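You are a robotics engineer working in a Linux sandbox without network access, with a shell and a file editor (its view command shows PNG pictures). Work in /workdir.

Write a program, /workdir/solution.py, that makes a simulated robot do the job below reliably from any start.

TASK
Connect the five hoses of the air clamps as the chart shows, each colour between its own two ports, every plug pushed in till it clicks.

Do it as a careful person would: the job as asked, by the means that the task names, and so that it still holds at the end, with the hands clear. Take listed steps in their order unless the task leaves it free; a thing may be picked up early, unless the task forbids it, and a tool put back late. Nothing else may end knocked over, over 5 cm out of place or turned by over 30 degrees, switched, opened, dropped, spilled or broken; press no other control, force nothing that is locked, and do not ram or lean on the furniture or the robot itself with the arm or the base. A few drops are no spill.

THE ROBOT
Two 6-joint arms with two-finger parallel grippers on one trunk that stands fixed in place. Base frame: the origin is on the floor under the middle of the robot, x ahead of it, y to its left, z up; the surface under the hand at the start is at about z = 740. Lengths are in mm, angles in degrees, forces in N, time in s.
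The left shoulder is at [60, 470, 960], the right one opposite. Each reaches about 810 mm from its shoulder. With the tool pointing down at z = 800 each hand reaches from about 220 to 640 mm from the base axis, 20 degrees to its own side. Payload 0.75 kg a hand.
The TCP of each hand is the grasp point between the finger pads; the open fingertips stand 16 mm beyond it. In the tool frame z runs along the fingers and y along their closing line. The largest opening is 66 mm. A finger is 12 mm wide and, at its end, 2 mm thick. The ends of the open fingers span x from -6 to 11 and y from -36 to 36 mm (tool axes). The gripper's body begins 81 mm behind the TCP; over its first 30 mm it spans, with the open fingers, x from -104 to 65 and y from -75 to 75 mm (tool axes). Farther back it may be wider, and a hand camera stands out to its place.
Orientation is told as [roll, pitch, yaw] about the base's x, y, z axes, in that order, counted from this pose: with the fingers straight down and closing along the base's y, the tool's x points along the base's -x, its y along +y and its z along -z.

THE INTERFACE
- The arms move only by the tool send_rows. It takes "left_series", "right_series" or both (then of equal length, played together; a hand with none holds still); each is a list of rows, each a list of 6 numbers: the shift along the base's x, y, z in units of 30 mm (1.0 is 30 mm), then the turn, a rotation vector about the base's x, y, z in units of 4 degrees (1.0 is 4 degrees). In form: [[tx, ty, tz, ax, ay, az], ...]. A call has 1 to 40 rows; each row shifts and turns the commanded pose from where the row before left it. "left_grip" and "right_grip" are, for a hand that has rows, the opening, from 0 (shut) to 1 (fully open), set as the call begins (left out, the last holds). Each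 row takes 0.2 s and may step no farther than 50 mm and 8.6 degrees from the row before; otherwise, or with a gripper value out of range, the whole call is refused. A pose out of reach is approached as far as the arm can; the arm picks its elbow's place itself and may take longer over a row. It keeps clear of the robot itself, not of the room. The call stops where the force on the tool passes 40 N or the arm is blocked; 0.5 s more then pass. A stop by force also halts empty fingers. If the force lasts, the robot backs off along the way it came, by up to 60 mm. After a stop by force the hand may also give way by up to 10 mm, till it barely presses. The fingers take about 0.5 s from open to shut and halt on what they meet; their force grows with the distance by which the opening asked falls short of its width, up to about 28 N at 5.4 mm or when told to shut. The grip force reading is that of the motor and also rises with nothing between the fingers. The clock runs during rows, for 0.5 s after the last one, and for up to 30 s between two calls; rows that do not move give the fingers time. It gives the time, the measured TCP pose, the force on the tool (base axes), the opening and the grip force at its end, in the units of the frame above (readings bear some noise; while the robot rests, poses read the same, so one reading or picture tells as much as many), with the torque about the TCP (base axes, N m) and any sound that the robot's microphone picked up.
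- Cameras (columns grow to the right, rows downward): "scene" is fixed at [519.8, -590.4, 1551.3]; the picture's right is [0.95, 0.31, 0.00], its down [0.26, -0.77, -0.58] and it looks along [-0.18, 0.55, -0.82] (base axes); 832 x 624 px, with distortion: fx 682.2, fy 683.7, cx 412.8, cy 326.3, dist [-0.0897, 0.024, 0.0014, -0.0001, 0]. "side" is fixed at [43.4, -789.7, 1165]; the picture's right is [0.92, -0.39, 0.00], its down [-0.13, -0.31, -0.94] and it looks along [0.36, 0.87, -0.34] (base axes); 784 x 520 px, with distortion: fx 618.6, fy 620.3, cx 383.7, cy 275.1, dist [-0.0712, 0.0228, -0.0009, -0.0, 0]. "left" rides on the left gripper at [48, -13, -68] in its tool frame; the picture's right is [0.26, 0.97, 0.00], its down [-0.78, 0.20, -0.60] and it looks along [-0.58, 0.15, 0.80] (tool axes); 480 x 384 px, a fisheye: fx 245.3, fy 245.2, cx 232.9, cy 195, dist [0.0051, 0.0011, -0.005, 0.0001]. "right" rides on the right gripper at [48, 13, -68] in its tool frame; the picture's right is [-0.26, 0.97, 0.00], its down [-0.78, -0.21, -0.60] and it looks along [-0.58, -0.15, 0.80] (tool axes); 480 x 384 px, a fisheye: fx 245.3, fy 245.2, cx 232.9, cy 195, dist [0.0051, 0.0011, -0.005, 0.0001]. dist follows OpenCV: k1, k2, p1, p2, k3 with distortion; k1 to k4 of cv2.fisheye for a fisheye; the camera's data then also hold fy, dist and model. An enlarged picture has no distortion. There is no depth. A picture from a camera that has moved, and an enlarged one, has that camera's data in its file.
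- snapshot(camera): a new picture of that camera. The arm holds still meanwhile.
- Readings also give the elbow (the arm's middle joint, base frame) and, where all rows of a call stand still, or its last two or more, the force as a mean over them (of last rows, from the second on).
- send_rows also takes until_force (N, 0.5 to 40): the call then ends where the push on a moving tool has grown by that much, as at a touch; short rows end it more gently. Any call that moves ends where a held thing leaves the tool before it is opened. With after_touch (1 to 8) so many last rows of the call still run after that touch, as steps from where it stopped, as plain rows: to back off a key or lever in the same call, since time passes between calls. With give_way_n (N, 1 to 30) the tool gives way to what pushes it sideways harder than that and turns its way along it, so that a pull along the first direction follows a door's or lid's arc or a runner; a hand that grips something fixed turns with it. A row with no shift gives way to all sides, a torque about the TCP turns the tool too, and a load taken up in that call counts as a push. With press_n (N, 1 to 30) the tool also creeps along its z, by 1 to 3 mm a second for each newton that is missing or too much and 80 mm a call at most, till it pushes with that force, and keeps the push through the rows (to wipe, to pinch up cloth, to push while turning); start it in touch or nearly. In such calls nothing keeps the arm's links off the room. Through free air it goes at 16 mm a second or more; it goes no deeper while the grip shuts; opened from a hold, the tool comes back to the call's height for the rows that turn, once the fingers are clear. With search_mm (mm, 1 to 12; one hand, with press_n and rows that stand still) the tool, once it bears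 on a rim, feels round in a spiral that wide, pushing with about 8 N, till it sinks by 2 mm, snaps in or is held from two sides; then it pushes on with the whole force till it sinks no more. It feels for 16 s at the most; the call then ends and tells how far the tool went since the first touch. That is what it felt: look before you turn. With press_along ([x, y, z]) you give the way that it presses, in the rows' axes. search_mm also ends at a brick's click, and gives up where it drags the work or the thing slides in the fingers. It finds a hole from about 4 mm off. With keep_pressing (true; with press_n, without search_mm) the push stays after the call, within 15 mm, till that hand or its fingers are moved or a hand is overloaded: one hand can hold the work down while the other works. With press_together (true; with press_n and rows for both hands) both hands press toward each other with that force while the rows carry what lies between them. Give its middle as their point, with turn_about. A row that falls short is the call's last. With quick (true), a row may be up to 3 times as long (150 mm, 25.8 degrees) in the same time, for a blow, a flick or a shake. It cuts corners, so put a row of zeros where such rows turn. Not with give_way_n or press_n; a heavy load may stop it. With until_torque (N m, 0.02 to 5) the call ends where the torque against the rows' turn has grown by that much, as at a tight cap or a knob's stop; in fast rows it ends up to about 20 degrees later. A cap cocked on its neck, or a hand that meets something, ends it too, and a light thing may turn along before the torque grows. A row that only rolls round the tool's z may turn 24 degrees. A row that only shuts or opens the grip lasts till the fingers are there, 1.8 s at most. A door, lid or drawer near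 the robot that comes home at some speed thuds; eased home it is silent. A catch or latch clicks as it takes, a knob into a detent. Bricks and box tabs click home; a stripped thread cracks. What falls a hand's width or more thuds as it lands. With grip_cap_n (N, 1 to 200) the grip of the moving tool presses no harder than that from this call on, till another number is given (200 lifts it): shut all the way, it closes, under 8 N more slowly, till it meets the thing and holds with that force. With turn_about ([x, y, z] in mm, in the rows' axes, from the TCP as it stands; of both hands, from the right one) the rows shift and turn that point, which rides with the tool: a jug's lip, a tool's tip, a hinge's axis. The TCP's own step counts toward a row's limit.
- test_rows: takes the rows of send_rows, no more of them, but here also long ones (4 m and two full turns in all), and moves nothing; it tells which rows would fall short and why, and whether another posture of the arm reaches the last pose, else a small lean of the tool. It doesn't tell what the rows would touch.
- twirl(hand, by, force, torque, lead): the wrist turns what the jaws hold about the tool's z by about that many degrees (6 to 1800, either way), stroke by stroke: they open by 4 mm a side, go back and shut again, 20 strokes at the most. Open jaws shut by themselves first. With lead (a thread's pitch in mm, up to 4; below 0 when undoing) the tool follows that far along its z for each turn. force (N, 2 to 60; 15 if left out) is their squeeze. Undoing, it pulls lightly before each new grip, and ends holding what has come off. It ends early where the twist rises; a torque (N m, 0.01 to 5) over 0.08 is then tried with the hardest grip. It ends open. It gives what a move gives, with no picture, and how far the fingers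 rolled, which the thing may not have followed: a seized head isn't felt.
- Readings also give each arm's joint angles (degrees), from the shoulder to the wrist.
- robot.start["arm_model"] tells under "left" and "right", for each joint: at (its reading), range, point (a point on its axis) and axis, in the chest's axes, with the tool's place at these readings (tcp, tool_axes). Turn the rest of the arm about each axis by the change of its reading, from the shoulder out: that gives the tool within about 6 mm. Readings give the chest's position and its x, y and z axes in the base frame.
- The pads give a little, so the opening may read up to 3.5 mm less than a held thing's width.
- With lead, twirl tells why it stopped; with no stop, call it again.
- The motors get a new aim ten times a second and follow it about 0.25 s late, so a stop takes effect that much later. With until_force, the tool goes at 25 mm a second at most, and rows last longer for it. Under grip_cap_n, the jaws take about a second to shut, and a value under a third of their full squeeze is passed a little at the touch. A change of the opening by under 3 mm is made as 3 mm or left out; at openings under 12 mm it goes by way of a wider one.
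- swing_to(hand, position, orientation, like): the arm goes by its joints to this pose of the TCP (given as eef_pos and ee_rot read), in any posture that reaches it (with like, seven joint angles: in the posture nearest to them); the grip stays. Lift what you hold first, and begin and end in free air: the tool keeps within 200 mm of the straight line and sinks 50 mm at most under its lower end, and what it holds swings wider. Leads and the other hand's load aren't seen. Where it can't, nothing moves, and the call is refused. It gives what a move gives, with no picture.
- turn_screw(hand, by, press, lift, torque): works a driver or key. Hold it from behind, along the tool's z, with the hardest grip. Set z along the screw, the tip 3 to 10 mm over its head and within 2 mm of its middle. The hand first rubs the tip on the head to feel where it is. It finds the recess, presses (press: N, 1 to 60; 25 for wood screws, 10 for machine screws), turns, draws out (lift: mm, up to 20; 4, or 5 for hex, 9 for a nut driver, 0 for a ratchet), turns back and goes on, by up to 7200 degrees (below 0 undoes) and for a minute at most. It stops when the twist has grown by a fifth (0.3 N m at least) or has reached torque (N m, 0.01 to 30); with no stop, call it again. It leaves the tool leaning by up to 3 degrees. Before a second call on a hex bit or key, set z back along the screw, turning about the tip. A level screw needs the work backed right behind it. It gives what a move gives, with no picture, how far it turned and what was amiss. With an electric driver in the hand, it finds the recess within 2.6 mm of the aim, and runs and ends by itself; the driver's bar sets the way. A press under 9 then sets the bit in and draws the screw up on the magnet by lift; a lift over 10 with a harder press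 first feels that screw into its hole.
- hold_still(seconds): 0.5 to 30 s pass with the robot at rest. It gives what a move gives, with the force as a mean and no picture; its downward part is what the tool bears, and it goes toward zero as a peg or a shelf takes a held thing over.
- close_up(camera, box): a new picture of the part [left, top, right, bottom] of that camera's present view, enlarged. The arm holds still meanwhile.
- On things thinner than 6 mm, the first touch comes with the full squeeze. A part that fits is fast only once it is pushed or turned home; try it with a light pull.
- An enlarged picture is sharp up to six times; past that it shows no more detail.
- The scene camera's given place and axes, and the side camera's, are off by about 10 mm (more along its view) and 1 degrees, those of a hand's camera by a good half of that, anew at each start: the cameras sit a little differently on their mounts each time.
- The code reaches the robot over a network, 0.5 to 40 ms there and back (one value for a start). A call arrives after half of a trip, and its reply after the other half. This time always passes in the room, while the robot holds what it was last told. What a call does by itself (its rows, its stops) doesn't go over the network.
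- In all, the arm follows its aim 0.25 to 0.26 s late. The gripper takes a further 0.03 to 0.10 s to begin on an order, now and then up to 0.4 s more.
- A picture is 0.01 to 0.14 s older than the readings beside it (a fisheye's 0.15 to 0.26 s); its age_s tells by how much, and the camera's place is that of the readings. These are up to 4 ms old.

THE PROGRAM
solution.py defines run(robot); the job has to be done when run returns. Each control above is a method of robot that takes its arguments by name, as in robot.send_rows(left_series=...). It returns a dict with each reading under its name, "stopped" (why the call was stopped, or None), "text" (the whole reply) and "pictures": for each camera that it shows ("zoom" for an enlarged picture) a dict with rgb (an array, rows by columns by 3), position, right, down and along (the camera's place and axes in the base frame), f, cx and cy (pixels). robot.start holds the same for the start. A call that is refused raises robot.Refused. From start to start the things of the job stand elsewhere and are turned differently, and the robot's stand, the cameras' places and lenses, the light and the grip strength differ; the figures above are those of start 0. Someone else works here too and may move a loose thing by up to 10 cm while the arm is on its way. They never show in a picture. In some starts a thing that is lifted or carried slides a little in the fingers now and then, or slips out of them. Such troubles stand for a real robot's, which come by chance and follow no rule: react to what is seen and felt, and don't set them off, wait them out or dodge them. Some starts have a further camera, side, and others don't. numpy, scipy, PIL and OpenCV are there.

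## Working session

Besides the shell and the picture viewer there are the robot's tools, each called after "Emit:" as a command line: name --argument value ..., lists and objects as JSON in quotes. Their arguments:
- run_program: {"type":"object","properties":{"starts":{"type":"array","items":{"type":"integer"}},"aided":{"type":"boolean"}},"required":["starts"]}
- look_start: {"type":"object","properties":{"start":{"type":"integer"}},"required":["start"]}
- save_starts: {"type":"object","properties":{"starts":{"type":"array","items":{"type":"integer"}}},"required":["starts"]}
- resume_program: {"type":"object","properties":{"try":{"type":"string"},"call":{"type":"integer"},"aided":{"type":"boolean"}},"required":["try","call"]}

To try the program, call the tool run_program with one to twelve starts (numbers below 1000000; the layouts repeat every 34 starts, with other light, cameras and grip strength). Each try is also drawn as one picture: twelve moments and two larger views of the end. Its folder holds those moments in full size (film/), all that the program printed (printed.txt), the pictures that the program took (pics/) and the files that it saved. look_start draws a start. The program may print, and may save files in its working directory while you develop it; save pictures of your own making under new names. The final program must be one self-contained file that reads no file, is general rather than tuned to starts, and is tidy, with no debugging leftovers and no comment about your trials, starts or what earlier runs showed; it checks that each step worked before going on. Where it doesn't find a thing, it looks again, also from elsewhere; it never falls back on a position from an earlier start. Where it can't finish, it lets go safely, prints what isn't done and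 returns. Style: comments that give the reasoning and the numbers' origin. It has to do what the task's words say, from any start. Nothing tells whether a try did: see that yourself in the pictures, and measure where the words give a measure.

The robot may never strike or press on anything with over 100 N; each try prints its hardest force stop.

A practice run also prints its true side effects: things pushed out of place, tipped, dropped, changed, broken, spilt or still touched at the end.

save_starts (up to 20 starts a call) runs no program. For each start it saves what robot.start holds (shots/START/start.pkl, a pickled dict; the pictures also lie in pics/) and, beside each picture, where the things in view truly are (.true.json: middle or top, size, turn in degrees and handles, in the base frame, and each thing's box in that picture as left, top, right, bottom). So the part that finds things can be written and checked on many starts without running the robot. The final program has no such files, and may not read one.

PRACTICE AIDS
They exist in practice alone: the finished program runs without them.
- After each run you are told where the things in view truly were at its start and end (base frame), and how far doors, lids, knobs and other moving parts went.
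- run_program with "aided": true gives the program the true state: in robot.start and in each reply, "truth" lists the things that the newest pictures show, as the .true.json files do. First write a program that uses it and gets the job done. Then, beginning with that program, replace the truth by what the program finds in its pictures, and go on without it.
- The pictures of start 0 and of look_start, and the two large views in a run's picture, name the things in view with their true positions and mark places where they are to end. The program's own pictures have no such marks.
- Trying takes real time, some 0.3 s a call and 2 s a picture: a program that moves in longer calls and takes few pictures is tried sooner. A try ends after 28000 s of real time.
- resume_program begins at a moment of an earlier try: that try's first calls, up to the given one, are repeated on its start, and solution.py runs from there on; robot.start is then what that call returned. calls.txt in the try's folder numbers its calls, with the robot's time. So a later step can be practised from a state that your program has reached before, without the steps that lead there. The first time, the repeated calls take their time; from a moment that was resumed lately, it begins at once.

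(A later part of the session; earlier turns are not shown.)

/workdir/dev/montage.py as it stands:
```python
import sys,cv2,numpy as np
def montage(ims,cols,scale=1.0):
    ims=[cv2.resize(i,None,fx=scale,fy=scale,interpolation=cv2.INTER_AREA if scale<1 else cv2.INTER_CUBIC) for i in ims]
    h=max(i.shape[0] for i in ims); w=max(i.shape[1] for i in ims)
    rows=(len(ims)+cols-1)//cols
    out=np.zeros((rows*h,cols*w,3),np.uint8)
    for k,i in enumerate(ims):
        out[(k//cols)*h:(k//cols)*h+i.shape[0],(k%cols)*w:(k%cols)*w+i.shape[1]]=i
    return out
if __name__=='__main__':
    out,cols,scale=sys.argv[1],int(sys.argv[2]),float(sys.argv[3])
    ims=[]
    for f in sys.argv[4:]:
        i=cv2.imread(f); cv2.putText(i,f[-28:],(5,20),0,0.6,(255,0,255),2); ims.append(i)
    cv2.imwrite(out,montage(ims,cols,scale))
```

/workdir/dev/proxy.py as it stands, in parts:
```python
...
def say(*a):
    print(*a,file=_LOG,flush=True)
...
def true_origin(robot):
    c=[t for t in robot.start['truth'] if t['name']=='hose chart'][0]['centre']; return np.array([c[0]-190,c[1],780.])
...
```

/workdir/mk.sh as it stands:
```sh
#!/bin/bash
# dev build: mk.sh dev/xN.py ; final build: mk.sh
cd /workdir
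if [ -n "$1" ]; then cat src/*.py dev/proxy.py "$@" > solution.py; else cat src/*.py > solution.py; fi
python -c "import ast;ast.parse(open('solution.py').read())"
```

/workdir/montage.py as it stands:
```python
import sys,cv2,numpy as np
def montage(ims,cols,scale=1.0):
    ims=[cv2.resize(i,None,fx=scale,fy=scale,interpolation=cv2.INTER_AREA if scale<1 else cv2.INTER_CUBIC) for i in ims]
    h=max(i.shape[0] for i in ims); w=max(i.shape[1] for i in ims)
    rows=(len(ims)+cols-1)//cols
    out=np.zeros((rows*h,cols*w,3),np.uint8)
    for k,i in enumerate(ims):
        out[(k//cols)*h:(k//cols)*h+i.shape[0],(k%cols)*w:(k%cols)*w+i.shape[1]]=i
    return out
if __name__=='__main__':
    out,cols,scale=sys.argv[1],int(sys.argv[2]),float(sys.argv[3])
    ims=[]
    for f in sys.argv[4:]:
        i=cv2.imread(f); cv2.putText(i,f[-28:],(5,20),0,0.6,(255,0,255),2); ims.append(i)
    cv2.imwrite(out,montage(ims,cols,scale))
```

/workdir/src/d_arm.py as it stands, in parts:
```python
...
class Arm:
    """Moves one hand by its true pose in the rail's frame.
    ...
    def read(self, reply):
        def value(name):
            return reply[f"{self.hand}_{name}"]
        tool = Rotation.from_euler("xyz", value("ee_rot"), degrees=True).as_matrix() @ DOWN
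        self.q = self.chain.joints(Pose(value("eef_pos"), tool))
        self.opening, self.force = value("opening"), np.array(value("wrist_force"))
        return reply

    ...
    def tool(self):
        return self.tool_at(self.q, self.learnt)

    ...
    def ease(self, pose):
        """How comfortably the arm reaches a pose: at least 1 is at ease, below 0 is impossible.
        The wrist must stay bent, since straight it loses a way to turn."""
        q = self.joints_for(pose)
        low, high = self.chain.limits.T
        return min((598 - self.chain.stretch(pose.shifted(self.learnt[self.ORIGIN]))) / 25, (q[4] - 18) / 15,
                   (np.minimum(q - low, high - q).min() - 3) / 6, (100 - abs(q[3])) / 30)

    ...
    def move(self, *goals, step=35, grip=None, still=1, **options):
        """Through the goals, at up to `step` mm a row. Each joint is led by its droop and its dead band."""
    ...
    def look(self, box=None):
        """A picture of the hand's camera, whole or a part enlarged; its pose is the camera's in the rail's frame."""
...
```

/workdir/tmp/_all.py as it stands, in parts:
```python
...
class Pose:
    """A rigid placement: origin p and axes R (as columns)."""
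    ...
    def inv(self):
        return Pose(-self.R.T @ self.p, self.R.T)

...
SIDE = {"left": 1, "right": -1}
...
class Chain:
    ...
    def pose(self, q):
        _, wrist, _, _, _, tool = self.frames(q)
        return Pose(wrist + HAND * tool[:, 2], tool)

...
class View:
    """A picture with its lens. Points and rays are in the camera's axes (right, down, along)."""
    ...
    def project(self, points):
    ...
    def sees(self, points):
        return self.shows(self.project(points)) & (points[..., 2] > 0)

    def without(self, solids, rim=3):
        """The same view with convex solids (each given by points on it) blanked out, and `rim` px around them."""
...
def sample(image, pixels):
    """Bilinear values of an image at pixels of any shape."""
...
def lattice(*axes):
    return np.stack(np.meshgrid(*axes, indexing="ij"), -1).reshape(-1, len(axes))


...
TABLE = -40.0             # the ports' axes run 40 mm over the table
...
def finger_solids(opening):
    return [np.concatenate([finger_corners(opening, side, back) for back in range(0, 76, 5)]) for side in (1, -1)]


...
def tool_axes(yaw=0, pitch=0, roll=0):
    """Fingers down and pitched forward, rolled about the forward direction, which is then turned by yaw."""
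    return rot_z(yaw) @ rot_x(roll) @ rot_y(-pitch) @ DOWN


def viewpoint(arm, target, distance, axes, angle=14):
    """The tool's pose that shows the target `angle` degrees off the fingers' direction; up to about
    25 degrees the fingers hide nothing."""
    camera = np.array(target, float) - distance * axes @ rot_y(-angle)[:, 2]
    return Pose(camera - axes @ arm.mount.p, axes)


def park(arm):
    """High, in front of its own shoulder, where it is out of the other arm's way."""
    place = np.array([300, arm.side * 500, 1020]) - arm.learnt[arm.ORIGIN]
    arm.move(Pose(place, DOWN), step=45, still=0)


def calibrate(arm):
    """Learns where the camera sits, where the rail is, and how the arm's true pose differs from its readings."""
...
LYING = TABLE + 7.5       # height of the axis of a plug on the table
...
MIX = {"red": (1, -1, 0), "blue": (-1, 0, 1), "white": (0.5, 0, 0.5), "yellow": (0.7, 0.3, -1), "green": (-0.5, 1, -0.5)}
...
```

```bash
cd /workdir && cat runs/014_start0/dev.txt | sed 's/  */ /g; s/\[ /[/g; s/M\[[^]]*\]//' | cut -c1-330
```

```text
white 2.6711460275821803 0.7798522220857279
sight True
push 0 tip [1.29 0.26 -0.29] [0.08 0.15 -0. ] lead 14 None F[-8.8 -7.5 2.1]  o16.1
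push 0 tip [3.49 0.93 -0.78] [-0.05 0.37 0.17] lead 15 None F[-11.8 -10.9 4.6]  o16.1
push 4 tip [4.89 0.85 -1.72] [-0.4 0.4 0.57] lead 29 None F[-11.1 -6.3 0.9]  o16.4
push 10 tip [9.64 0.66 -1.22] [-0.27 -0.13 0.62] lead 48 None F[-21. -11. 2.]  o16.1
push 16 tip [11.81 0.75 -0.47] [-0.08 -0.27 0.78] lead 69 None F[-27.2 -10.3 3.4]  o15.7
push 19 tip [16.37 0.19 0.96] [-0.16 -0.85 0.58] lead 76 None F[-25.6 -6.3 1.2]  o15.7 ## heard: snap
still tip [16.47 0.29 0.86] [-0.16 -0.85 0.58] lead 76 [-26.4, -7.51, 0.83] F[-26.2 -7.7 1.8]  o15.7
ff (22, 4, 0) tip [17.06 0.35 0.31] [-0.01 -0.58 0.73] lead 0 [0.87, 0.91, 1.04] F[1.3 2.3 0.7]  o15.4 ## stops so far: 1, the hardest at 40 N
ff (25, 6, 0) tip [17.13 0.21 0.22] [-0.01 -0.46 0.44] lead 0 [0.1, 0.7, 0.97] F[0.6 1.3 0.4]  o15.4 ## stops so far: 2, the hardest at 40 N
ff (28, 8, 0) tip [17.15 0.23 0.28] [-0.02 -0.57 0.53] lead 0 [0.57, 0.87, 0.96] F[1.2 0.2 0.7]  o15.4 ## stops so far: 3, the hardest at 40 N
ff (19, 0, 0) tip [17.32 0.35 0.21] [-0.01 -0.46 0.34] lead 78 [-27.95, -9.04, -0.2] F[-28.1 -9.3 -0.1]  o15.4 ## stops so far: 3, the hardest at 40 N
[0.83 -0.48 0.28]
press 20 tip [17.43 0.52 0.13] [-0.14 -0.25 0.7 ] lead 0 [-31.2, -11.42, -0.15] F[2.5 2.6 2.3]  o15.4 ## stops so far: 4, the hardest at 40 N ## stopped in row 4 (right hand): the force on the tool passed its limit at 40 N (the readings are from after the stop); the commanded pose is now the measured one
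still tip [17.33 0.42 0.13] [-0.14 -0.25 0.7 ] lead 0 [2.69, 2.87, 1.83] F[2.1 3.2 1.2]  o15.4 ## stops so far: 4, the hardest at 40 N
press 25 tip [17.21 1.31 -0.93] [-0.87 2.39 3.54] lead 2 [-14.96, -8.55, 0.27] F[-26.4 -14.8 2. ]  o15.4 ## stops so far: 4, the hardest at 40 N
still tip [17.18 1.4 -0.95] [-0.86 2.48 3.65] lead 2 [-26.66, -14.31, 1.74] F[-26.1 -14.2 2.2]  o15.4 ## stops so far: 4, the hardest at 40 N
press 30 tip [17.58 2.02 -2.22] [-1.31 3.93 5.1 ] lead 0 [-30.79, -16.54, 1.92] F[4.4 4.8 1.2]  o15.4 ## stops so far: 5, the hardest at 40 N ## stopped in row 5 (right hand): the force on the tool passed its limit at 40 N (the readings are from after the stop); the commanded pose is now the measured one
still tip [17.59 1.96 -2.23] [-1.31 3.94 5. ] lead 0 [4.69, 4.54, 1.64] F[3.6 4.6 1.2]  o15.4 ## stops so far: 5, the hardest at 40 N
back tip [17.5 1.31 -2.38] [-0.59 2.49 2.82] lead 29 [12.76, 5.45, 1.63] F[13.2 5.4 1.3]  o15.0 ## stops so far: 5, the hardest at 40 N
back tip [17.37 0.72 -1.94] [-0.24 1.49 0.61] lead 58 [16.02, 0.93, 5.79] F[16.7 -0.4 7.1]  o15.0 ## stops so far: 5, the hardest at 40 N
press x 10 tip [18. 1.78 -4.45] [-1.87 3.7 1.77] lead 0 [-3.79, -16.68, 11.79] F[5.2 5.5 0.9]  o15.0 ## stops so far: 6, the hardest at 40 N ## stopped in row 7 (right hand): the force on the tool passed its limit at 40 N (the readings are from after the stop); the commanded pose is now the measured one
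still tip [18. 1.62 -4.46] [-1.88 3.7 1.67] lead 0 [4.88, 5.47, 1.64] F[3.6 5. 2. ]  o15.0 ## stops so far: 6, the hardest at 40 N
press x 20 tip [18.5 2.33 -5.9 ] [-2.82 5.82 2.29] lead 0 [-13.89, -12.45, 5.94] F[5.9 6.6 1.7]  o15.0 ## stops so far: 7, the hardest at 40 N ## stopped in row 5 (right hand): the force on the tool passed its limit at 40 N (the readings are from after the stop); the commanded pose is now the measured one
still tip [18.43 2.2 -5.87] [-2.83 5.72 2.28] lead 0 [6.12, 6.09, 2.2] F[5. 5.4 2.1]  o14.7 ## stops so far: 7, the hardest at 40 N
press x 30 tip [18.73 2.37 -7.29] [-3.9 7.94 2.75] lead 0 [-12.32, -11.2, 5.2] F[6.5 6.1 3.7]  o14.7 ## stops so far: 8, the hardest at 40 N ## stopped in row 5 (right hand): the force on the tool passed its limit at 40 N (the readings are from after the stop); the commanded pose is now the measured one
still tip [18.79 2.36 -7.22] [-3.81 7.83 2.75] lead 0 [5.47, 5.66, 3.01] F[5.1 5.3 1.8]  o14.7 ## stops so far: 8, the hardest at 40 N
reset tip [18.72 2.28 -7.29] [-3.72 7.81 2.77] lead 0 None F[7.3 5.8 3. ]  o14.7 ## stops so far: 8, the hardest at 40 N ## stopped in row 1 (right hand): the force on the tool changed by as much as was asked; the commanded pose now lies on the row's line, as far along as the tool got
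still tip [18.72 2.28 -7.19] [-3.72 7.81 2.77] lead 0 [4.57, 4.23, 1.98] F[3.9 3.5 1.7]  o14.7 ## stops so far: 8, the hardest at 40 N
open tip [19.6 2.04 -6.89] [-3.75 7.53 2.64] lead 1 [2.14, 1.81, 0.21] F[1.4 1.8 -0.1]  o27.6 ## stops so far: 8, the hardest at 40 N
```

```bash
cd /workdir && cat > dev/t_stats.py <<'EOF'
from lib import *
import json
rows={}
for s in range(34):
    T={}
    for f in glob.glob(f'shots/{s}/pics/*.true.json'):
        for t in json.load(open(f))['things']: T[(t['name'],tuple(t['centre']))]=t
    T=list(T.values()); c=[t for t in T if t['name']=='hose chart'][0]['centre']; O=np.array([c[0]-190,c[1],780])
    for col in MIX:
        P=sorted([np.array(t['centre'])-O for t in T if t['name']==col+' hose plug'],key=lambda p:p[1])
        if len(P)==2: rows.setdefault(col,[]).append(np.r_[P[0],P[1],O[:2]])
        else: print(s,col,len(P))
for col,r in rows.items():
    r=np.array(r); print(col,'right end x',np.percentile(r[:,0],[0,10,50,90,100]),'y',np.percentile(r[:,1],[0,50,100]),'| left end x',np.percentile(r[:,3],[0,10,50,90,100]),'y',np.percentile(r[:,4],[0,50,100]),'zmax',r[:,[2,5]].max())
print(np.unique(r[:,6:],axis=0,return_counts=True))
L=pickle.load(open('runs/014_start0/log.pkl','rb'))
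e=[e for e in L if e[0]=='close_up'][0]; print(list(e[2].keys()),list(e[2]['pictures']['zoom'].keys()))
EOF
python dev/t_stats.py; cat > dev/x7.py <<'EOF'
def experiment(robot):
    arms={h:Arm(robot,h) for h in SIDE}
    O=true_origin(robot); out=[]
    park(arms['left'])
    for h in ('right','left'):
        a=arms[h]; calibrate(a); s=a.side
        for y,d,pitch,roll in ((110,330,0,0),(330,330,0,0),(200,400,5,0)):
            p=viewpoint(a,(-125,s*y,TABLE),d,tool_axes(0,pitch,-s*roll),9); say(h,a.ease(p),p.p)
            if a.ease(p)<0: continue
            a.move(p)
            for box in (None,(90,20,390,260)):
                v=a.look(box); out.append((h,robot.last['pictures']['zoom' if box else h],v.pose.p,v.pose.R,a.tool.p,a.tool.R,a.opening))
        park(a)
    pickle.dump((out,robot.start['truth'],O),open('out.pkl','wb'))
EOF
./mk.sh dev/x7.py
```

```text
Traceback (most recent call last):
  File "/workdir/dev/t_stats.py", line 8, in <module>
    T=list(T.values()); c=[t for t in T if t['name']=='hose chart'][0]['centre']; O=np.array([c[0]-190,c[1],780])
                          ~~~~~~~~~~~~~~~~~~~~~~~~~~~~~~~~~~~~~~~~~^^^
IndexError: list index out of range
```

```bash
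cd /workdir && python - <<'EOF'
s=open('dev/t_stats.py').read()
s=s.replace("T=list(T.values()); c=[t for t in T if t['name']=='hose chart'][0]['centre'];","T=list(T.values()); c=[t for t in T if t['name']=='hose chart']\n    if not c: print(s,'no chart',sorted(set(t['name'] for t in T))[:4]); continue\n    c=c[0]['centre'];")
open('dev/t_stats.py','w').write(s)
EOF
python dev/t_stats.py
```

```text
4 no chart ['blue air hose', 'blue hose plug', 'green air hose', 'green hose plug']
12 no chart ['blue air hose', 'blue hose plug', 'green air hose', 'green hose plug']
red right end x [-234.  -217.1 -166.  -143.2  -13. ] y [-206.  -110.5  -23. ] | left end x [-224.  -210.  -156.  -121.2  -65. ] y [265.  360.5 442. ] zmax -27.0
blue right end x [-192.  -157.7  -79.   -23.1  -13. ] y [-257. -106.  -53.] | left end x [-136.  -121.2  -61.5  -24.6  -17. ] y [213. 363. 402.] zmax -32.0
white right end x [-161.   -96.8  -44.   -16.2  -12. ] y [-312. -222. -116.] | left end x [-130.  -100.7  -41.5  -12.2    1. ] y [160. 247. 356.] zmax -19.0
yellow right end x [-167.  -148.9 -107.   -56.3  -20. ] y [-363. -299. -150.] | left end x [-194.  -144.8 -117.5  -18.1    3. ] y [106. 170. 322.] zmax -32.0
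green right end x [-225.  -212.6 -178.  -129.7  -50. ] y [-429.  -338.5 -223. ] | left end x [-238. -223. -203. -187. -171.] y [ 43.  131.5 249. ] zmax -32.0
(array([[452., -41.],
       [453., -85.],
       [453., -35.],
       [453.,  15.],
       [453.,  65.],
       [501., -24.],
       [503., -85.],
       [503., -36.],
       [503., -35.],
       [503.,  15.],
       [503.,  65.],
       [504., -40.],
       [553., -85.],
       [553.,  15.],
       [553.,  65.]]), array([1, 2, 1, 2, 1, 1, 4, 1, 8, 4, 1, 1, 1, 2, 2]))
['stopped', 'text', '0.94 times; it has an f, cx and cy of its own', 'truth', 'pictures'] ['position', 'right', 'down', 'along', 'f', 'cx', 'cy', 'age_s', 'rgb']
```

Emit:
run_program --starts '[8,9,14,15,21,27]' --aided true

```text
start 8: the program ran to its end; ended at 71 s after 47 calls; force stops 0; side effects: none; picture: runs/015_start8/film.png
truly, at the start (base frame, mm): green air hose middle [236.0, -227.0, 744.0]; green hose plug middle [239.0, 9.0, 747.0], turned -48.0 degrees; green hose plug middle [232.0, -463.0, 747.0], turned 20.0 degrees; red air hose middle [262.0, 0.0, 744.0]; red hose plug middle [243.0, 235.0, 747.0], turned -31.0 degrees; red hose plug middle [281.0, -235.0, 747.0], turned -84.0 degrees; yellow air hose middle [338.0, -87.0, 744.0]; yellow hose plug middle [346.0, 149.0, 747.0], turned 166.0 degrees; yellow hose plug middle [331.0, -323.0, 747.0], turned 130.0 degrees; blue air hose middle [408.0, 21.0, 744.0]; blue hose plug middle [429.0, 256.0, 747.0], turned 71.0 degrees; blue hose plug middle [386.0, -214.0, 747.0], turned 55.0 degrees; white air hose middle [409.0, -105.0, 747.0]; white hose plug middle [355.0, 121.0, 761.0], turned 25.0 degrees; white hose plug middle [401.0, -337.0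, 747.0], turned 171.0 degrees; hose chart middle [643.0, -85.0, 963.0], turned -90.0 degrees
truly, at the end (base frame, mm): green air hose middle [236.0, -227.0, 744.0]; green hose plug middle [239.0, 9.0, 747.0], turned -48.0 degrees; green hose plug middle [232.0, -463.0, 747.0], turned 20.0 degrees; red air hose middle [262.0, 0.0, 744.0]; red hose plug middle [243.0, 235.0, 747.0], turned -31.0 degrees; red hose plug middle [281.0, -235.0, 747.0], turned -84.0 degrees; yellow air hose middle [338.0, -87.0, 744.0]; yellow hose plug middle [346.0, 149.0, 747.0], turned 166.0 degrees; yellow hose plug middle [331.0, -323.0, 747.0], turned 130.0 degrees; blue air hose middle [408.0, 21.0, 744.0]; blue hose plug middle [429.0, 256.0, 747.0], turned 71.0 degrees; blue hose plug middle [386.0, -214.0, 747.0], turned 55.0 degrees; white air hose middle [409.0, -105.0, 747.0]; white hose plug middle [355.0, 121.0, 761.0], turned 25.0 degrees; white hose plug middle [401.0, -337.0, 747.0], turned 171.0 degrees; wooden riser middle [285.0, -690.0, 746.0], turned -90.0 degrees

start 9: the program ran to its end; ended at 71 s after 47 calls; force stops 0; side effects: none; picture: runs/015_start9/film.png
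truly, at the start (base frame, mm): green air hose middle [299.0, -177.0, 744.0]; green hose plug middle [289.0, 59.0, 747.0], turned -49.0 degrees; green hose plug middle [308.0, -413.0, 747.0], turned 23.0 degrees; red air hose middle [336.0, -6.0, 744.0]; red hose plug middle [352.0, 230.0, 747.0], turned -40.0 degrees; red hose plug middle [320.0, -241.0, 747.0], turned -3.0 degrees; yellow air hose middle [463.0, -110.0, 746.0]; yellow hose plug middle [506.0, 122.0, 747.0], turned 170.0 degrees; yellow hose plug middle [431.0, -344.0, 747.0], turned -8.0 degrees; blue air hose middle [464.0, 123.0, 744.0]; blue hose plug middle [468.0, 358.0, 747.0], turned 7.0 degrees; blue hose plug middle [478.0, -112.0, 747.0], turned 44.0 degrees; white air hose middle [426.0, -10.0, 746.0]; white hose plug middle [494.0, 216.0, 748.0], turned -16.0 degrees; white hose plug middle [342.0, -230.0, 747.0], turned 159.0 degrees; hose chart middle [693.0, -35.0, 963.0], turned -90.0 degrees
truly, at the end (base frame, mm): green air hose middle [299.0, -177.0, 744.0]; green hose plug middle [289.0, 59.0, 747.0], turned -49.0 degrees; green hose plug middle [308.0, -413.0, 747.0], turned 23.0 degrees; red air hose middle [336.0, -6.0, 744.0]; red hose plug middle [352.0, 230.0, 747.0], turned -40.0 degrees; red hose plug middle [320.0, -241.0, 747.0], turned -3.0 degrees; yellow air hose middle [463.0, -110.0, 746.0]; yellow hose plug middle [506.0, 122.0, 747.0], turned 170.0 degrees; yellow hose plug middle [431.0, -344.0, 747.0], turned -8.0 degrees; blue air hose middle [464.0, 123.0, 744.0]; blue hose plug middle [468.0, 358.0, 747.0], turned 7.0 degrees; blue hose plug middle [478.0, -112.0, 747.0], turned 44.0 degrees; white air hose middle [426.0, -10.0, 746.0]; white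 hose plug middle [494.0, 216.0, 748.0], turned -16.0 degrees; white hose plug middle [342.0, -230.0, 747.0], turned 159.0 degrees; wooden riser middle [335.0, -640.0, 746.0], turned -90.0 degrees

start 14: the program ran to its end; ended at 68 s after 47 calls; force stops 0; side effects: none; picture: runs/015_start14/film.png
truly, at the start (base frame, mm): green air hose middle [323.0, 61.0, 744.0]; green hose plug middle [297.0, 296.0, 747.0], turned -41.0 degrees; green hose plug middle [348.0, -174.0, 747.0], turned 27.0 degrees; red air hose middle [414.0, 264.0, 744.0]; red hose plug middle [368.0, 494.0, 747.0], turned 13.0 degrees; red hose plug middle [490.0, 41.0, 747.0], turned 41.0 degrees; yellow air hose middle [405.0, -41.0, 744.0]; yellow hose plug middle [378.0, 194.0, 747.0], turned 41.0 degrees; yellow hose plug middle [435.0, -275.0, 747.0], turned 97.0 degrees; blue air hose middle [436.0, 184.0, 747.0]; blue hose plug middle [445.0, 420.0, 747.0], turned 179.0 degrees; blue hose plug middle [436.0, -52.0, 747.0], turned -1.0 degrees; white air hose middle [432.0, 72.0, 748.0]; white hose plug middle [500.0, 298.0, 747.0], turned -164.0 degrees; white hose plug middle [379.0, -158.0, 748.0], turned -99.0 degrees; hose chart middle [693.0, 65.0, 963.0], turned -90.0 degrees
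truly, at the end (base frame, mm): green air hose middle [323.0, 61.0, 744.0]; green hose plug middle [297.0, 296.0, 747.0], turned -41.0 degrees; green hose plug middle [348.0, -174.0, 747.0], turned 27.0 degrees; red air hose middle [414.0, 264.0, 744.0]; red hose plug middle [368.0, 494.0, 747.0], turned 13.0 degrees; red hose plug middle [490.0, 41.0, 747.0], turned 41.0 degrees; yellow air hose middle [405.0, -41.0, 744.0]; yellow hose plug middle [378.0, 194.0, 747.0], turned 41.0 degrees; yellow hose plug middle [435.0, -275.0, 747.0], turned 97.0 degrees; blue air hose middle [436.0, 184.0, 747.0]; blue hose plug middle [445.0, 420.0, 747.0], turned 179.0 degrees; blue hose plug middle [436.0, -52.0, 747.0], turned -1.0 degrees; white air hose middle [432.0, 72.0, 748.0]; white hose plug middle [500.0, 298.0, 747.0], turned -164.0 degrees; white hose plug middle [379.0, -158.0, 748.0], turned -99.0 degrees; wooden riser middle [335.0, -540.0, 746.0], turned -90.0 degrees

start 15: the program ran to its end; ended at 74 s after 49 calls; force stops 0; side effects: none; picture: runs/015_start15/film.png
truly, at the start (base frame, mm): green air hose middle [329.0, -210.0, 744.0]; green hose plug middle [313.0, 25.0, 747.0], turned -43.0 degrees; green hose plug middle [346.0, -446.0, 747.0], turned 25.0 degrees; red air hose middle [372.0, 162.0, 744.0]; red hose plug middle [387.0, 397.0, 747.0], turned -39.0 degrees; red hose plug middle [357.0, -74.0, 747.0], turned -93.0 degrees; yellow air hose middle [444.0, -142.0, 744.0]; yellow hose plug middle [438.0, 94.0, 747.0], turned 67.0 degrees; yellow hose plug middle [449.0, -378.0, 747.0], turned 88.0 degrees; blue air hose middle [475.0, 97.0, 744.0]; blue hose plug middle [466.0, 333.0, 747.0], turned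 -46.0 degrees; blue hose plug middle [484.0, -139.0, 747.0], turned -30.0 degrees; white air hose middle [454.0, -59.0, 744.0]; white hose plug middle [447.0, 177.0, 747.0], turned 51.0 degrees; white hose plug middle [479.0, -293.0, 747.0], turned 162.0 degrees; hose chart middle [693.0, -35.0, 963.0], turned -90.0 degrees
truly, at the end (base frame, mm): green air hose middle [329.0, -210.0, 744.0]; green hose plug middle [313.0, 25.0, 747.0], turned -43.0 degrees; green hose plug middle [346.0, -446.0, 747.0], turned 25.0 degrees; red air hose middle [372.0, 162.0, 744.0]; red hose plug middle [387.0, 397.0, 747.0], turned -39.0 degrees; red hose plug middle [357.0, -74.0, 747.0], turned -93.0 degrees; yellow air hose middle [444.0, -142.0, 744.0]; yellow hose plug middle [438.0, 94.0, 747.0], turned 67.0 degrees; yellow hose plug middle [449.0, -378.0, 747.0], turned 88.0 degrees; blue air hose middle [475.0, 97.0, 744.0]; blue hose plug middle [466.0, 333.0, 747.0], turned -46.0 degrees; blue hose plug middle [484.0, -139.0, 747.0], turned -30.0 degrees; white air hose middle [454.0, -59.0, 744.0]; white hose plug middle [447.0, 177.0, 747.0], turned 51.0 degrees; white hose plug middle [479.0, -293.0, 747.0], turned 162.0 degrees; wooden riser middle [335.0, -640.0, 746.0], turned -90.0 degrees

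start 21: the program ran to its end; ended at 71 s after 47 calls; force stops 0; side effects: none; picture: runs/015_start21/film.png
truly, at the start (base frame, mm): green air hose middle [250.0, -253.0, 744.0]; green hose plug middle [251.0, -17.0, 747.0], turned 85.0 degrees; green hose plug middle [244.0, -489.0, 747.0], turned 62.0 degrees; red air hose middle [260.0, -28.0, 744.0]; red hose plug middle [240.0, 208.0, 747.0], turned 94.0 degrees; red hose plug middle [262.0, -263.0, 747.0], turned 39.0 degrees; yellow air hose middle [295.0, -100.0, 744.0]; yellow hose plug middle [273.0, 134.0, 747.0], turned 89.0 degrees; yellow hose plug middle [294.0, -335.0, 747.0], turned 50.0 degrees; blue air hose middle [345.0, 42.0, 744.0]; blue hose plug middle [329.0, 278.0, 747.0], turned 149.0 degrees; blue hose plug middle [356.0, -193.0, 747.0], turned 134.0 degrees; white air hose middle [410.0, -99.0, 744.0]; white hose plug middle [413.0, 137.0, 747.0], turned -47.0 degrees; white hose plug middle [408.0, -335.0, 747.0], turned 20.0 degrees; hose chart middle [643.0, -85.0, 963.0], turned -90.0 degrees
truly, at the end (base frame, mm): green air hose middle [250.0, -253.0, 744.0]; green hose plug middle [251.0, -17.0, 747.0], turned 85.0 degrees; green hose plug middle [244.0, -489.0, 747.0], turned 62.0 degrees; red air hose middle [260.0, -28.0, 744.0]; red hose plug middle [240.0, 208.0, 747.0], turned 94.0 degrees; red hose plug middle [262.0, -263.0, 747.0], turned 39.0 degrees; yellow air hose middle [295.0, -100.0, 744.0]; yellow hose plug middle [273.0, 134.0, 747.0], turned 89.0 degrees; yellow hose plug middle [294.0, -335.0, 747.0], turned 50.0 degrees; blue air hose middle [345.0, 42.0, 744.0]; blue hose plug middle [329.0, 278.0, 747.0], turned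 149.0 degrees; blue hose plug middle [356.0, -193.0, 747.0], turned 134.0 degrees; white air hose middle [410.0, -99.0, 744.0]; white hose plug middle [413.0, 137.0, 747.0], turned -47.0 degrees; white hose plug middle [408.0, -335.0, 747.0], turned 20.0 degrees; wooden riser middle [285.0, -690.0, 746.0], turned -90.0 degrees

start 27: the program ran to its end; ended at 69 s after 47 calls; force stops 0; side effects: none; picture: runs/015_start27/film.png
truly, at the start (base frame, mm): green air hose middle [305.0, -63.0, 744.0]; green hose plug middle [284.0, 172.0, 747.0], turned -42.0 degrees; green hose plug middle [326.0, -298.0, 747.0], turned 26.0 degrees; red air hose middle [334.0, 63.0, 744.0]; red hose plug middle [333.0, 299.0, 747.0], turned -35.0 degrees; red hose plug middle [335.0, -173.0, 747.0], turned -89.0 degrees; yellow air hose middle [393.0, -76.0, 744.0]; yellow hose plug middle [398.0, 160.0, 747.0], turned 154.0 degrees; yellow hose plug middle [389.0, -312.0, 747.0], turned 153.0 degrees; blue air hose middle [416.0, 92.0, 744.0]; blue hose plug middle [414.0, 328.0, 747.0], turned -48.0 degrees; blue hose plug middle [418.0, -144.0, 747.0], turned -32.0 degrees; white air hose middle [480.0, 80.0, 744.0]; white hose plug middle [481.0, 316.0, 747.0], turned -47.0 degrees; white hose plug middle [480.0, -156.0, 747.0], turned 21.0 degrees; hose chart middle [694.0, -40.0, 963.0], turned -91.0 degrees
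truly, at the end (base frame, mm): green air hose middle [305.0, -63.0, 744.0]; green hose plug middle [284.0, 172.0, 747.0], turned -42.0 degrees; green hose plug middle [326.0, -298.0, 747.0], turned 26.0 degrees; red air hose middle [334.0, 63.0, 744.0]; red hose plug middle [333.0, 299.0, 747.0], turned -35.0 degrees; red hose plug middle [335.0, -173.0, 747.0], turned -89.0 degrees; yellow air hose middle [393.0, -76.0, 744.0]; yellow hose plug middle [398.0, 160.0, 747.0], turned 154.0 degrees; yellow hose plug middle [389.0, -312.0, 747.0], turned 153.0 degrees; blue air hose middle [416.0, 92.0, 744.0]; blue hose plug middle [414.0, 328.0, 747.0], turned -48.0 degrees; blue hose plug middle [418.0, -144.0, 747.0], turned -32.0 degrees; white air hose middle [480.0, 80.0, 744.0]; white hose plug middle [481.0, 316.0, 747.0], turned -47.0 degrees; white hose plug middle [480.0, -156.0, 747.0], turned 21.0 degrees; wooden riser middle [335.0, -640.0, 746.0], turned -90.0 degrees
```

```bash
cd /workdir && cat runs/015_start8/dev.txt runs/015_start9/dev.txt; python - <<'EOF'
import sys; sys.path.insert(0,'dev')
from lib import *
out,T,O=pickle.load(open('runs/015_start8/out.pkl','rb'))
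xs=np.arange(60,-320,-1.);ys=np.arange(600,-620,-1.)
ims=[]
for h,pic,cp,cR,tp,tR,o in out:
    v=View(pic); cam=Pose(cp,cR); m=Pose(tp,tR).inv()@cam; v=v.without([m.inv()(s) for s in finger_solids(o)])
    P=cam.inv()(lattice(xs,ys,[LYING]).reshape(len(xs),len(ys),3))
    ims.append((sample(v.rgb,v.project(P))*v.sees(P)[...,None])[...,::-1].astype('u1'))
cv2.imwrite('tmp/a.png',montage(ims[:6]+ims[6:8],2,.5))
EOF
```

```text
right 3.305598461714402 [-127.92 -118.26  220.03]
right 3.305598461714402 [-127.92 -338.26  220.03]
right 3.2516877735397327 [-167.5  -208.26  286.71]
left 1.5502494784409464 [-128.58  125.42  218.85]
left 3.315962073619159 [-128.58  345.42  218.85]
left 3.1731227924065326 [-168.06  215.42  285.48]
right 3.2947036947628003 [-135.24 -124.59  226.16]
right 3.2947036947628003 [-135.24 -344.59  226.16]
right 3.184054539286888 [-175.34 -214.59  292.18]
left 2.112702394507983 [-133.36  126.04  214.84]
left 3.284602533998217 [-133.36  346.04  214.84]
left 3.2572395116802912 [-172.47  216.04  281.07]
```

View /workdir/tmp/a.png

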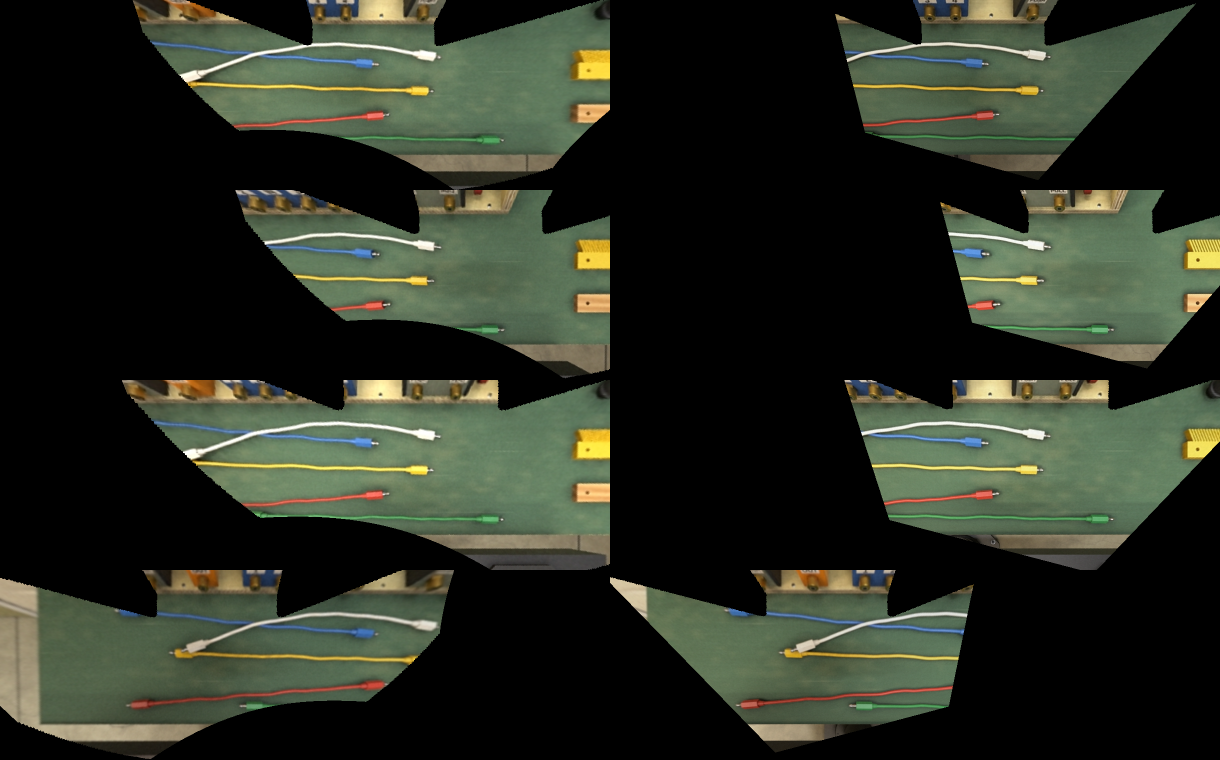

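```bash
cd /workdir && ls && ls src dev runs && wc -l src/*.py && cat mk.sh && cat src/a_geom.py
```

```text
dev
mk.sh
montage.py
pics
runs
shots
solution.py
src
start0
tmp
dev:
a1.py
base.py
cal1.py
e1.py
e2.py
e3.py
e4.py
fing1.py
fing2.py
geo1.py
geo2.py
lib.py
montage.py
proxy.py
sfm.py
t_back.py
t_blk.py
t_block.py
t_blocked.py
t_fing.py
t_held.py
t_k.py
t_k2.py
t_lag.py
t_plug.py
t_rail.py
t_rail2.py
t_stats.py
t_stiff.py
x1.py
x2.py
x3.py
x4.py
x5.py
x6.py
x7.py

runs:
002_start1
004_start0
005_start0
006_start0
007_start0
008_start0
008_start1
009_start0
009_start1
009_start2
009_start3
010_start0
011_start0
012_start0
013_start0
014_start0
015_start14
015_start15
015_start21
015_start27
015_start8
015_start9

src:
a_geom.py
b_vision.py
c_shapes.py
d_arm.py
e_calibrate.py
f_plug.py
  130 src/a_geom.py
  167 src/b_vision.py
   77 src/c_shapes.py
  244 src/d_arm.py
   54 src/e_calibrate.py
   47 src/f_plug.py
  719 total
#!/bin/bash
# dev build: mk.sh dev/xN.py ; final build: mk.sh
cd /workdir
if [ -n "$1" ]; then cat src/*.py dev/proxy.py "$@" > solution.py; else cat src/*.py > solution.py; fi
python -c "import ast;ast.parse(open('solution.py').read())"
import copy

import cv2
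import numpy as np
from scipy.spatial.transform import Rotation

# ---------------------------------------------------------------- geometry

def unit(v):
    return v / np.linalg.norm(v, axis=-1, keepdims=True)


def turn(vector):
    """Rotation matrix of a rotation vector in degrees."""
    return cv2.Rodrigues(np.radians(np.asarray(vector, float)))[0]


def turn_vector(matrix):
    return Rotation.from_matrix(matrix).as_rotvec(degrees=True)


def rot_x(a):
    c, s = np.cos(np.radians(a)), np.sin(np.radians(a))
    return np.array([[1, 0, 0], [0, c, -s], [0, s, c]])


def rot_y(a):
    c, s = np.cos(np.radians(a)), np.sin(np.radians(a))
    return np.array([[c, 0, s], [0, 1, 0], [-s, 0, c]])


def rot_z(a):
    c, s = np.cos(np.radians(a)), np.sin(np.radians(a))
    return np.array([[c, -s, 0], [s, c, 0], [0, 0, 1]])


def wrap(angle):
    return (angle + 180) % 360 - 180


def nearest_rotation(matrix):
    u, _, v = np.linalg.svd(matrix)
    return u @ v


class Pose:
    """A rigid placement: origin p and axes R (as columns)."""

    def __init__(self, p=(0, 0, 0), R=np.eye(3)):
        self.p, self.R = np.array(p, float), np.array(R, float)

    def __matmul__(self, other):
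        return Pose(self.p + self.R @ other.p, self.R @ other.R)

    def __call__(self, points):
        return np.asarray(points, float) @ self.R.T + self.p

    def inv(self):
        return Pose(-self.R.T @ self.p, self.R.T)

    def shifted(self, by):
        return Pose(self.p + by, self.R)

    def nudged(self, by):
        """Shifted by by[:3] and turned by by[3:] about its own origin, in the outer axes."""
        return Pose(self.p + by[:3], turn(by[3:]) @ self.R)

    def minus(self, other):
        return np.r_[self.p - other.p, turn_vector(self.R @ other.R.T)]


def jacobian(function, x, step=1e-2):
    y = function(x)
    return y, np.stack([(function(x + d) - y) / step for d in np.eye(len(x)) * step], -1)


# -------------------------------------------------------------- kinematics

DOWN = np.diag([-1.0, 1, -1])     # tool axes at orientation [0, 0, 0]
SIDE = {"left": 1, "right": -1}
# Link lengths, and the upper arm's built-in bend, as the points of arm_model give them.
UPPER_ARM, FOREARM, HAND, BEND = 305.94, 300.0, 199.7, 11.31


class Chain:
    """One arm: waist, shoulder, elbow, and a wrist whose three axes meet. Angles as read."""

    def __init__(self, hand, start):
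        model = start["arm_model"][hand]
        self.sign = -SIDE[hand]
        self.shoulder = np.add(model["point"][1], start["chest position"])
        self.limits = np.delete(np.array(model["range"]), 2, 0)

    def frames(self, q):
        """Elbow, wrist and the axes of the waist, forearm, rolled forearm and tool."""
        waist = rot_z(self.sign * q[0])
        forearm = waist @ rot_y(q[1] + q[2])
        rolled = forearm @ rot_z(self.sign * q[3])
        elbow = self.shoulder + UPPER_ARM * waist @ rot_y(q[1] + BEND)[:, 2]
        wrist = elbow + FOREARM * forearm[:, 2]
        return elbow, wrist, waist, forearm, rolled, rolled @ rot_y(q[4]) @ rot_z(self.sign * q[5])

    def pose(self, q):
        _, wrist, _, _, _, tool = self.frames(q)
        return Pose(wrist + HAND * tool[:, 2], tool)

    def stretch(self, pose):
        return np.linalg.norm(pose.p - HAND * pose.R[:, 2] - self.shoulder)

    def joints(self, pose):
        """Elbow-up angles for a pose; one that is too far gives the outstretched arm."""
        w = pose.p - HAND * pose.R[:, 2] - self.shoulder
        d = np.clip(np.linalg.norm(w), 50, UPPER_ARM + FOREARM - 1e-3)
        azimuth = np.degrees(np.arctan2(w[1], w[0]))
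        slope = np.degrees(np.arctan2(np.hypot(w[0], w[1]), w[2]))
        upper = slope - np.degrees(np.arccos((UPPER_ARM**2 + d * d - FOREARM**2) / (2 * UPPER_ARM * d)))
        fore = slope + np.degrees(np.arccos((FOREARM**2 + d * d - UPPER_ARM**2) / (2 * FOREARM * d)))
        m = (rot_z(azimuth) @ rot_y(fore)).T @ pose.R
        roll, bend, spin = np.degrees([np.arctan2(m[1, 2], m[0, 2]), np.arccos(np.clip(m[2, 2], -1, 1)),
                                       np.arctan2(m[2, 1], -m[2, 0])])
        return np.array([self.sign * azimuth, upper - BEND, fore - upper + BEND,
                         self.sign * roll, bend, self.sign * spin])

    def leverage(self, q):
        """How the weight's torque on each joint varies with the posture (about 1 at its largest)."""
        _, _, waist, forearm, rolled, tool = self.frames(q)
        hand = np.cross(tool[:, 2], [0, 0, -1])
        fore = np.sin(np.radians(q[1] + q[2])) + 0.3 * hand @ waist[:, 1]
        return np.array([0, 0.5 * np.sin(np.radians(q[1] + BEND)) + 0.3 * fore, fore,
                         self.sign * hand @ forearm[:, 2], hand @ rolled[:, 1], 0])
```

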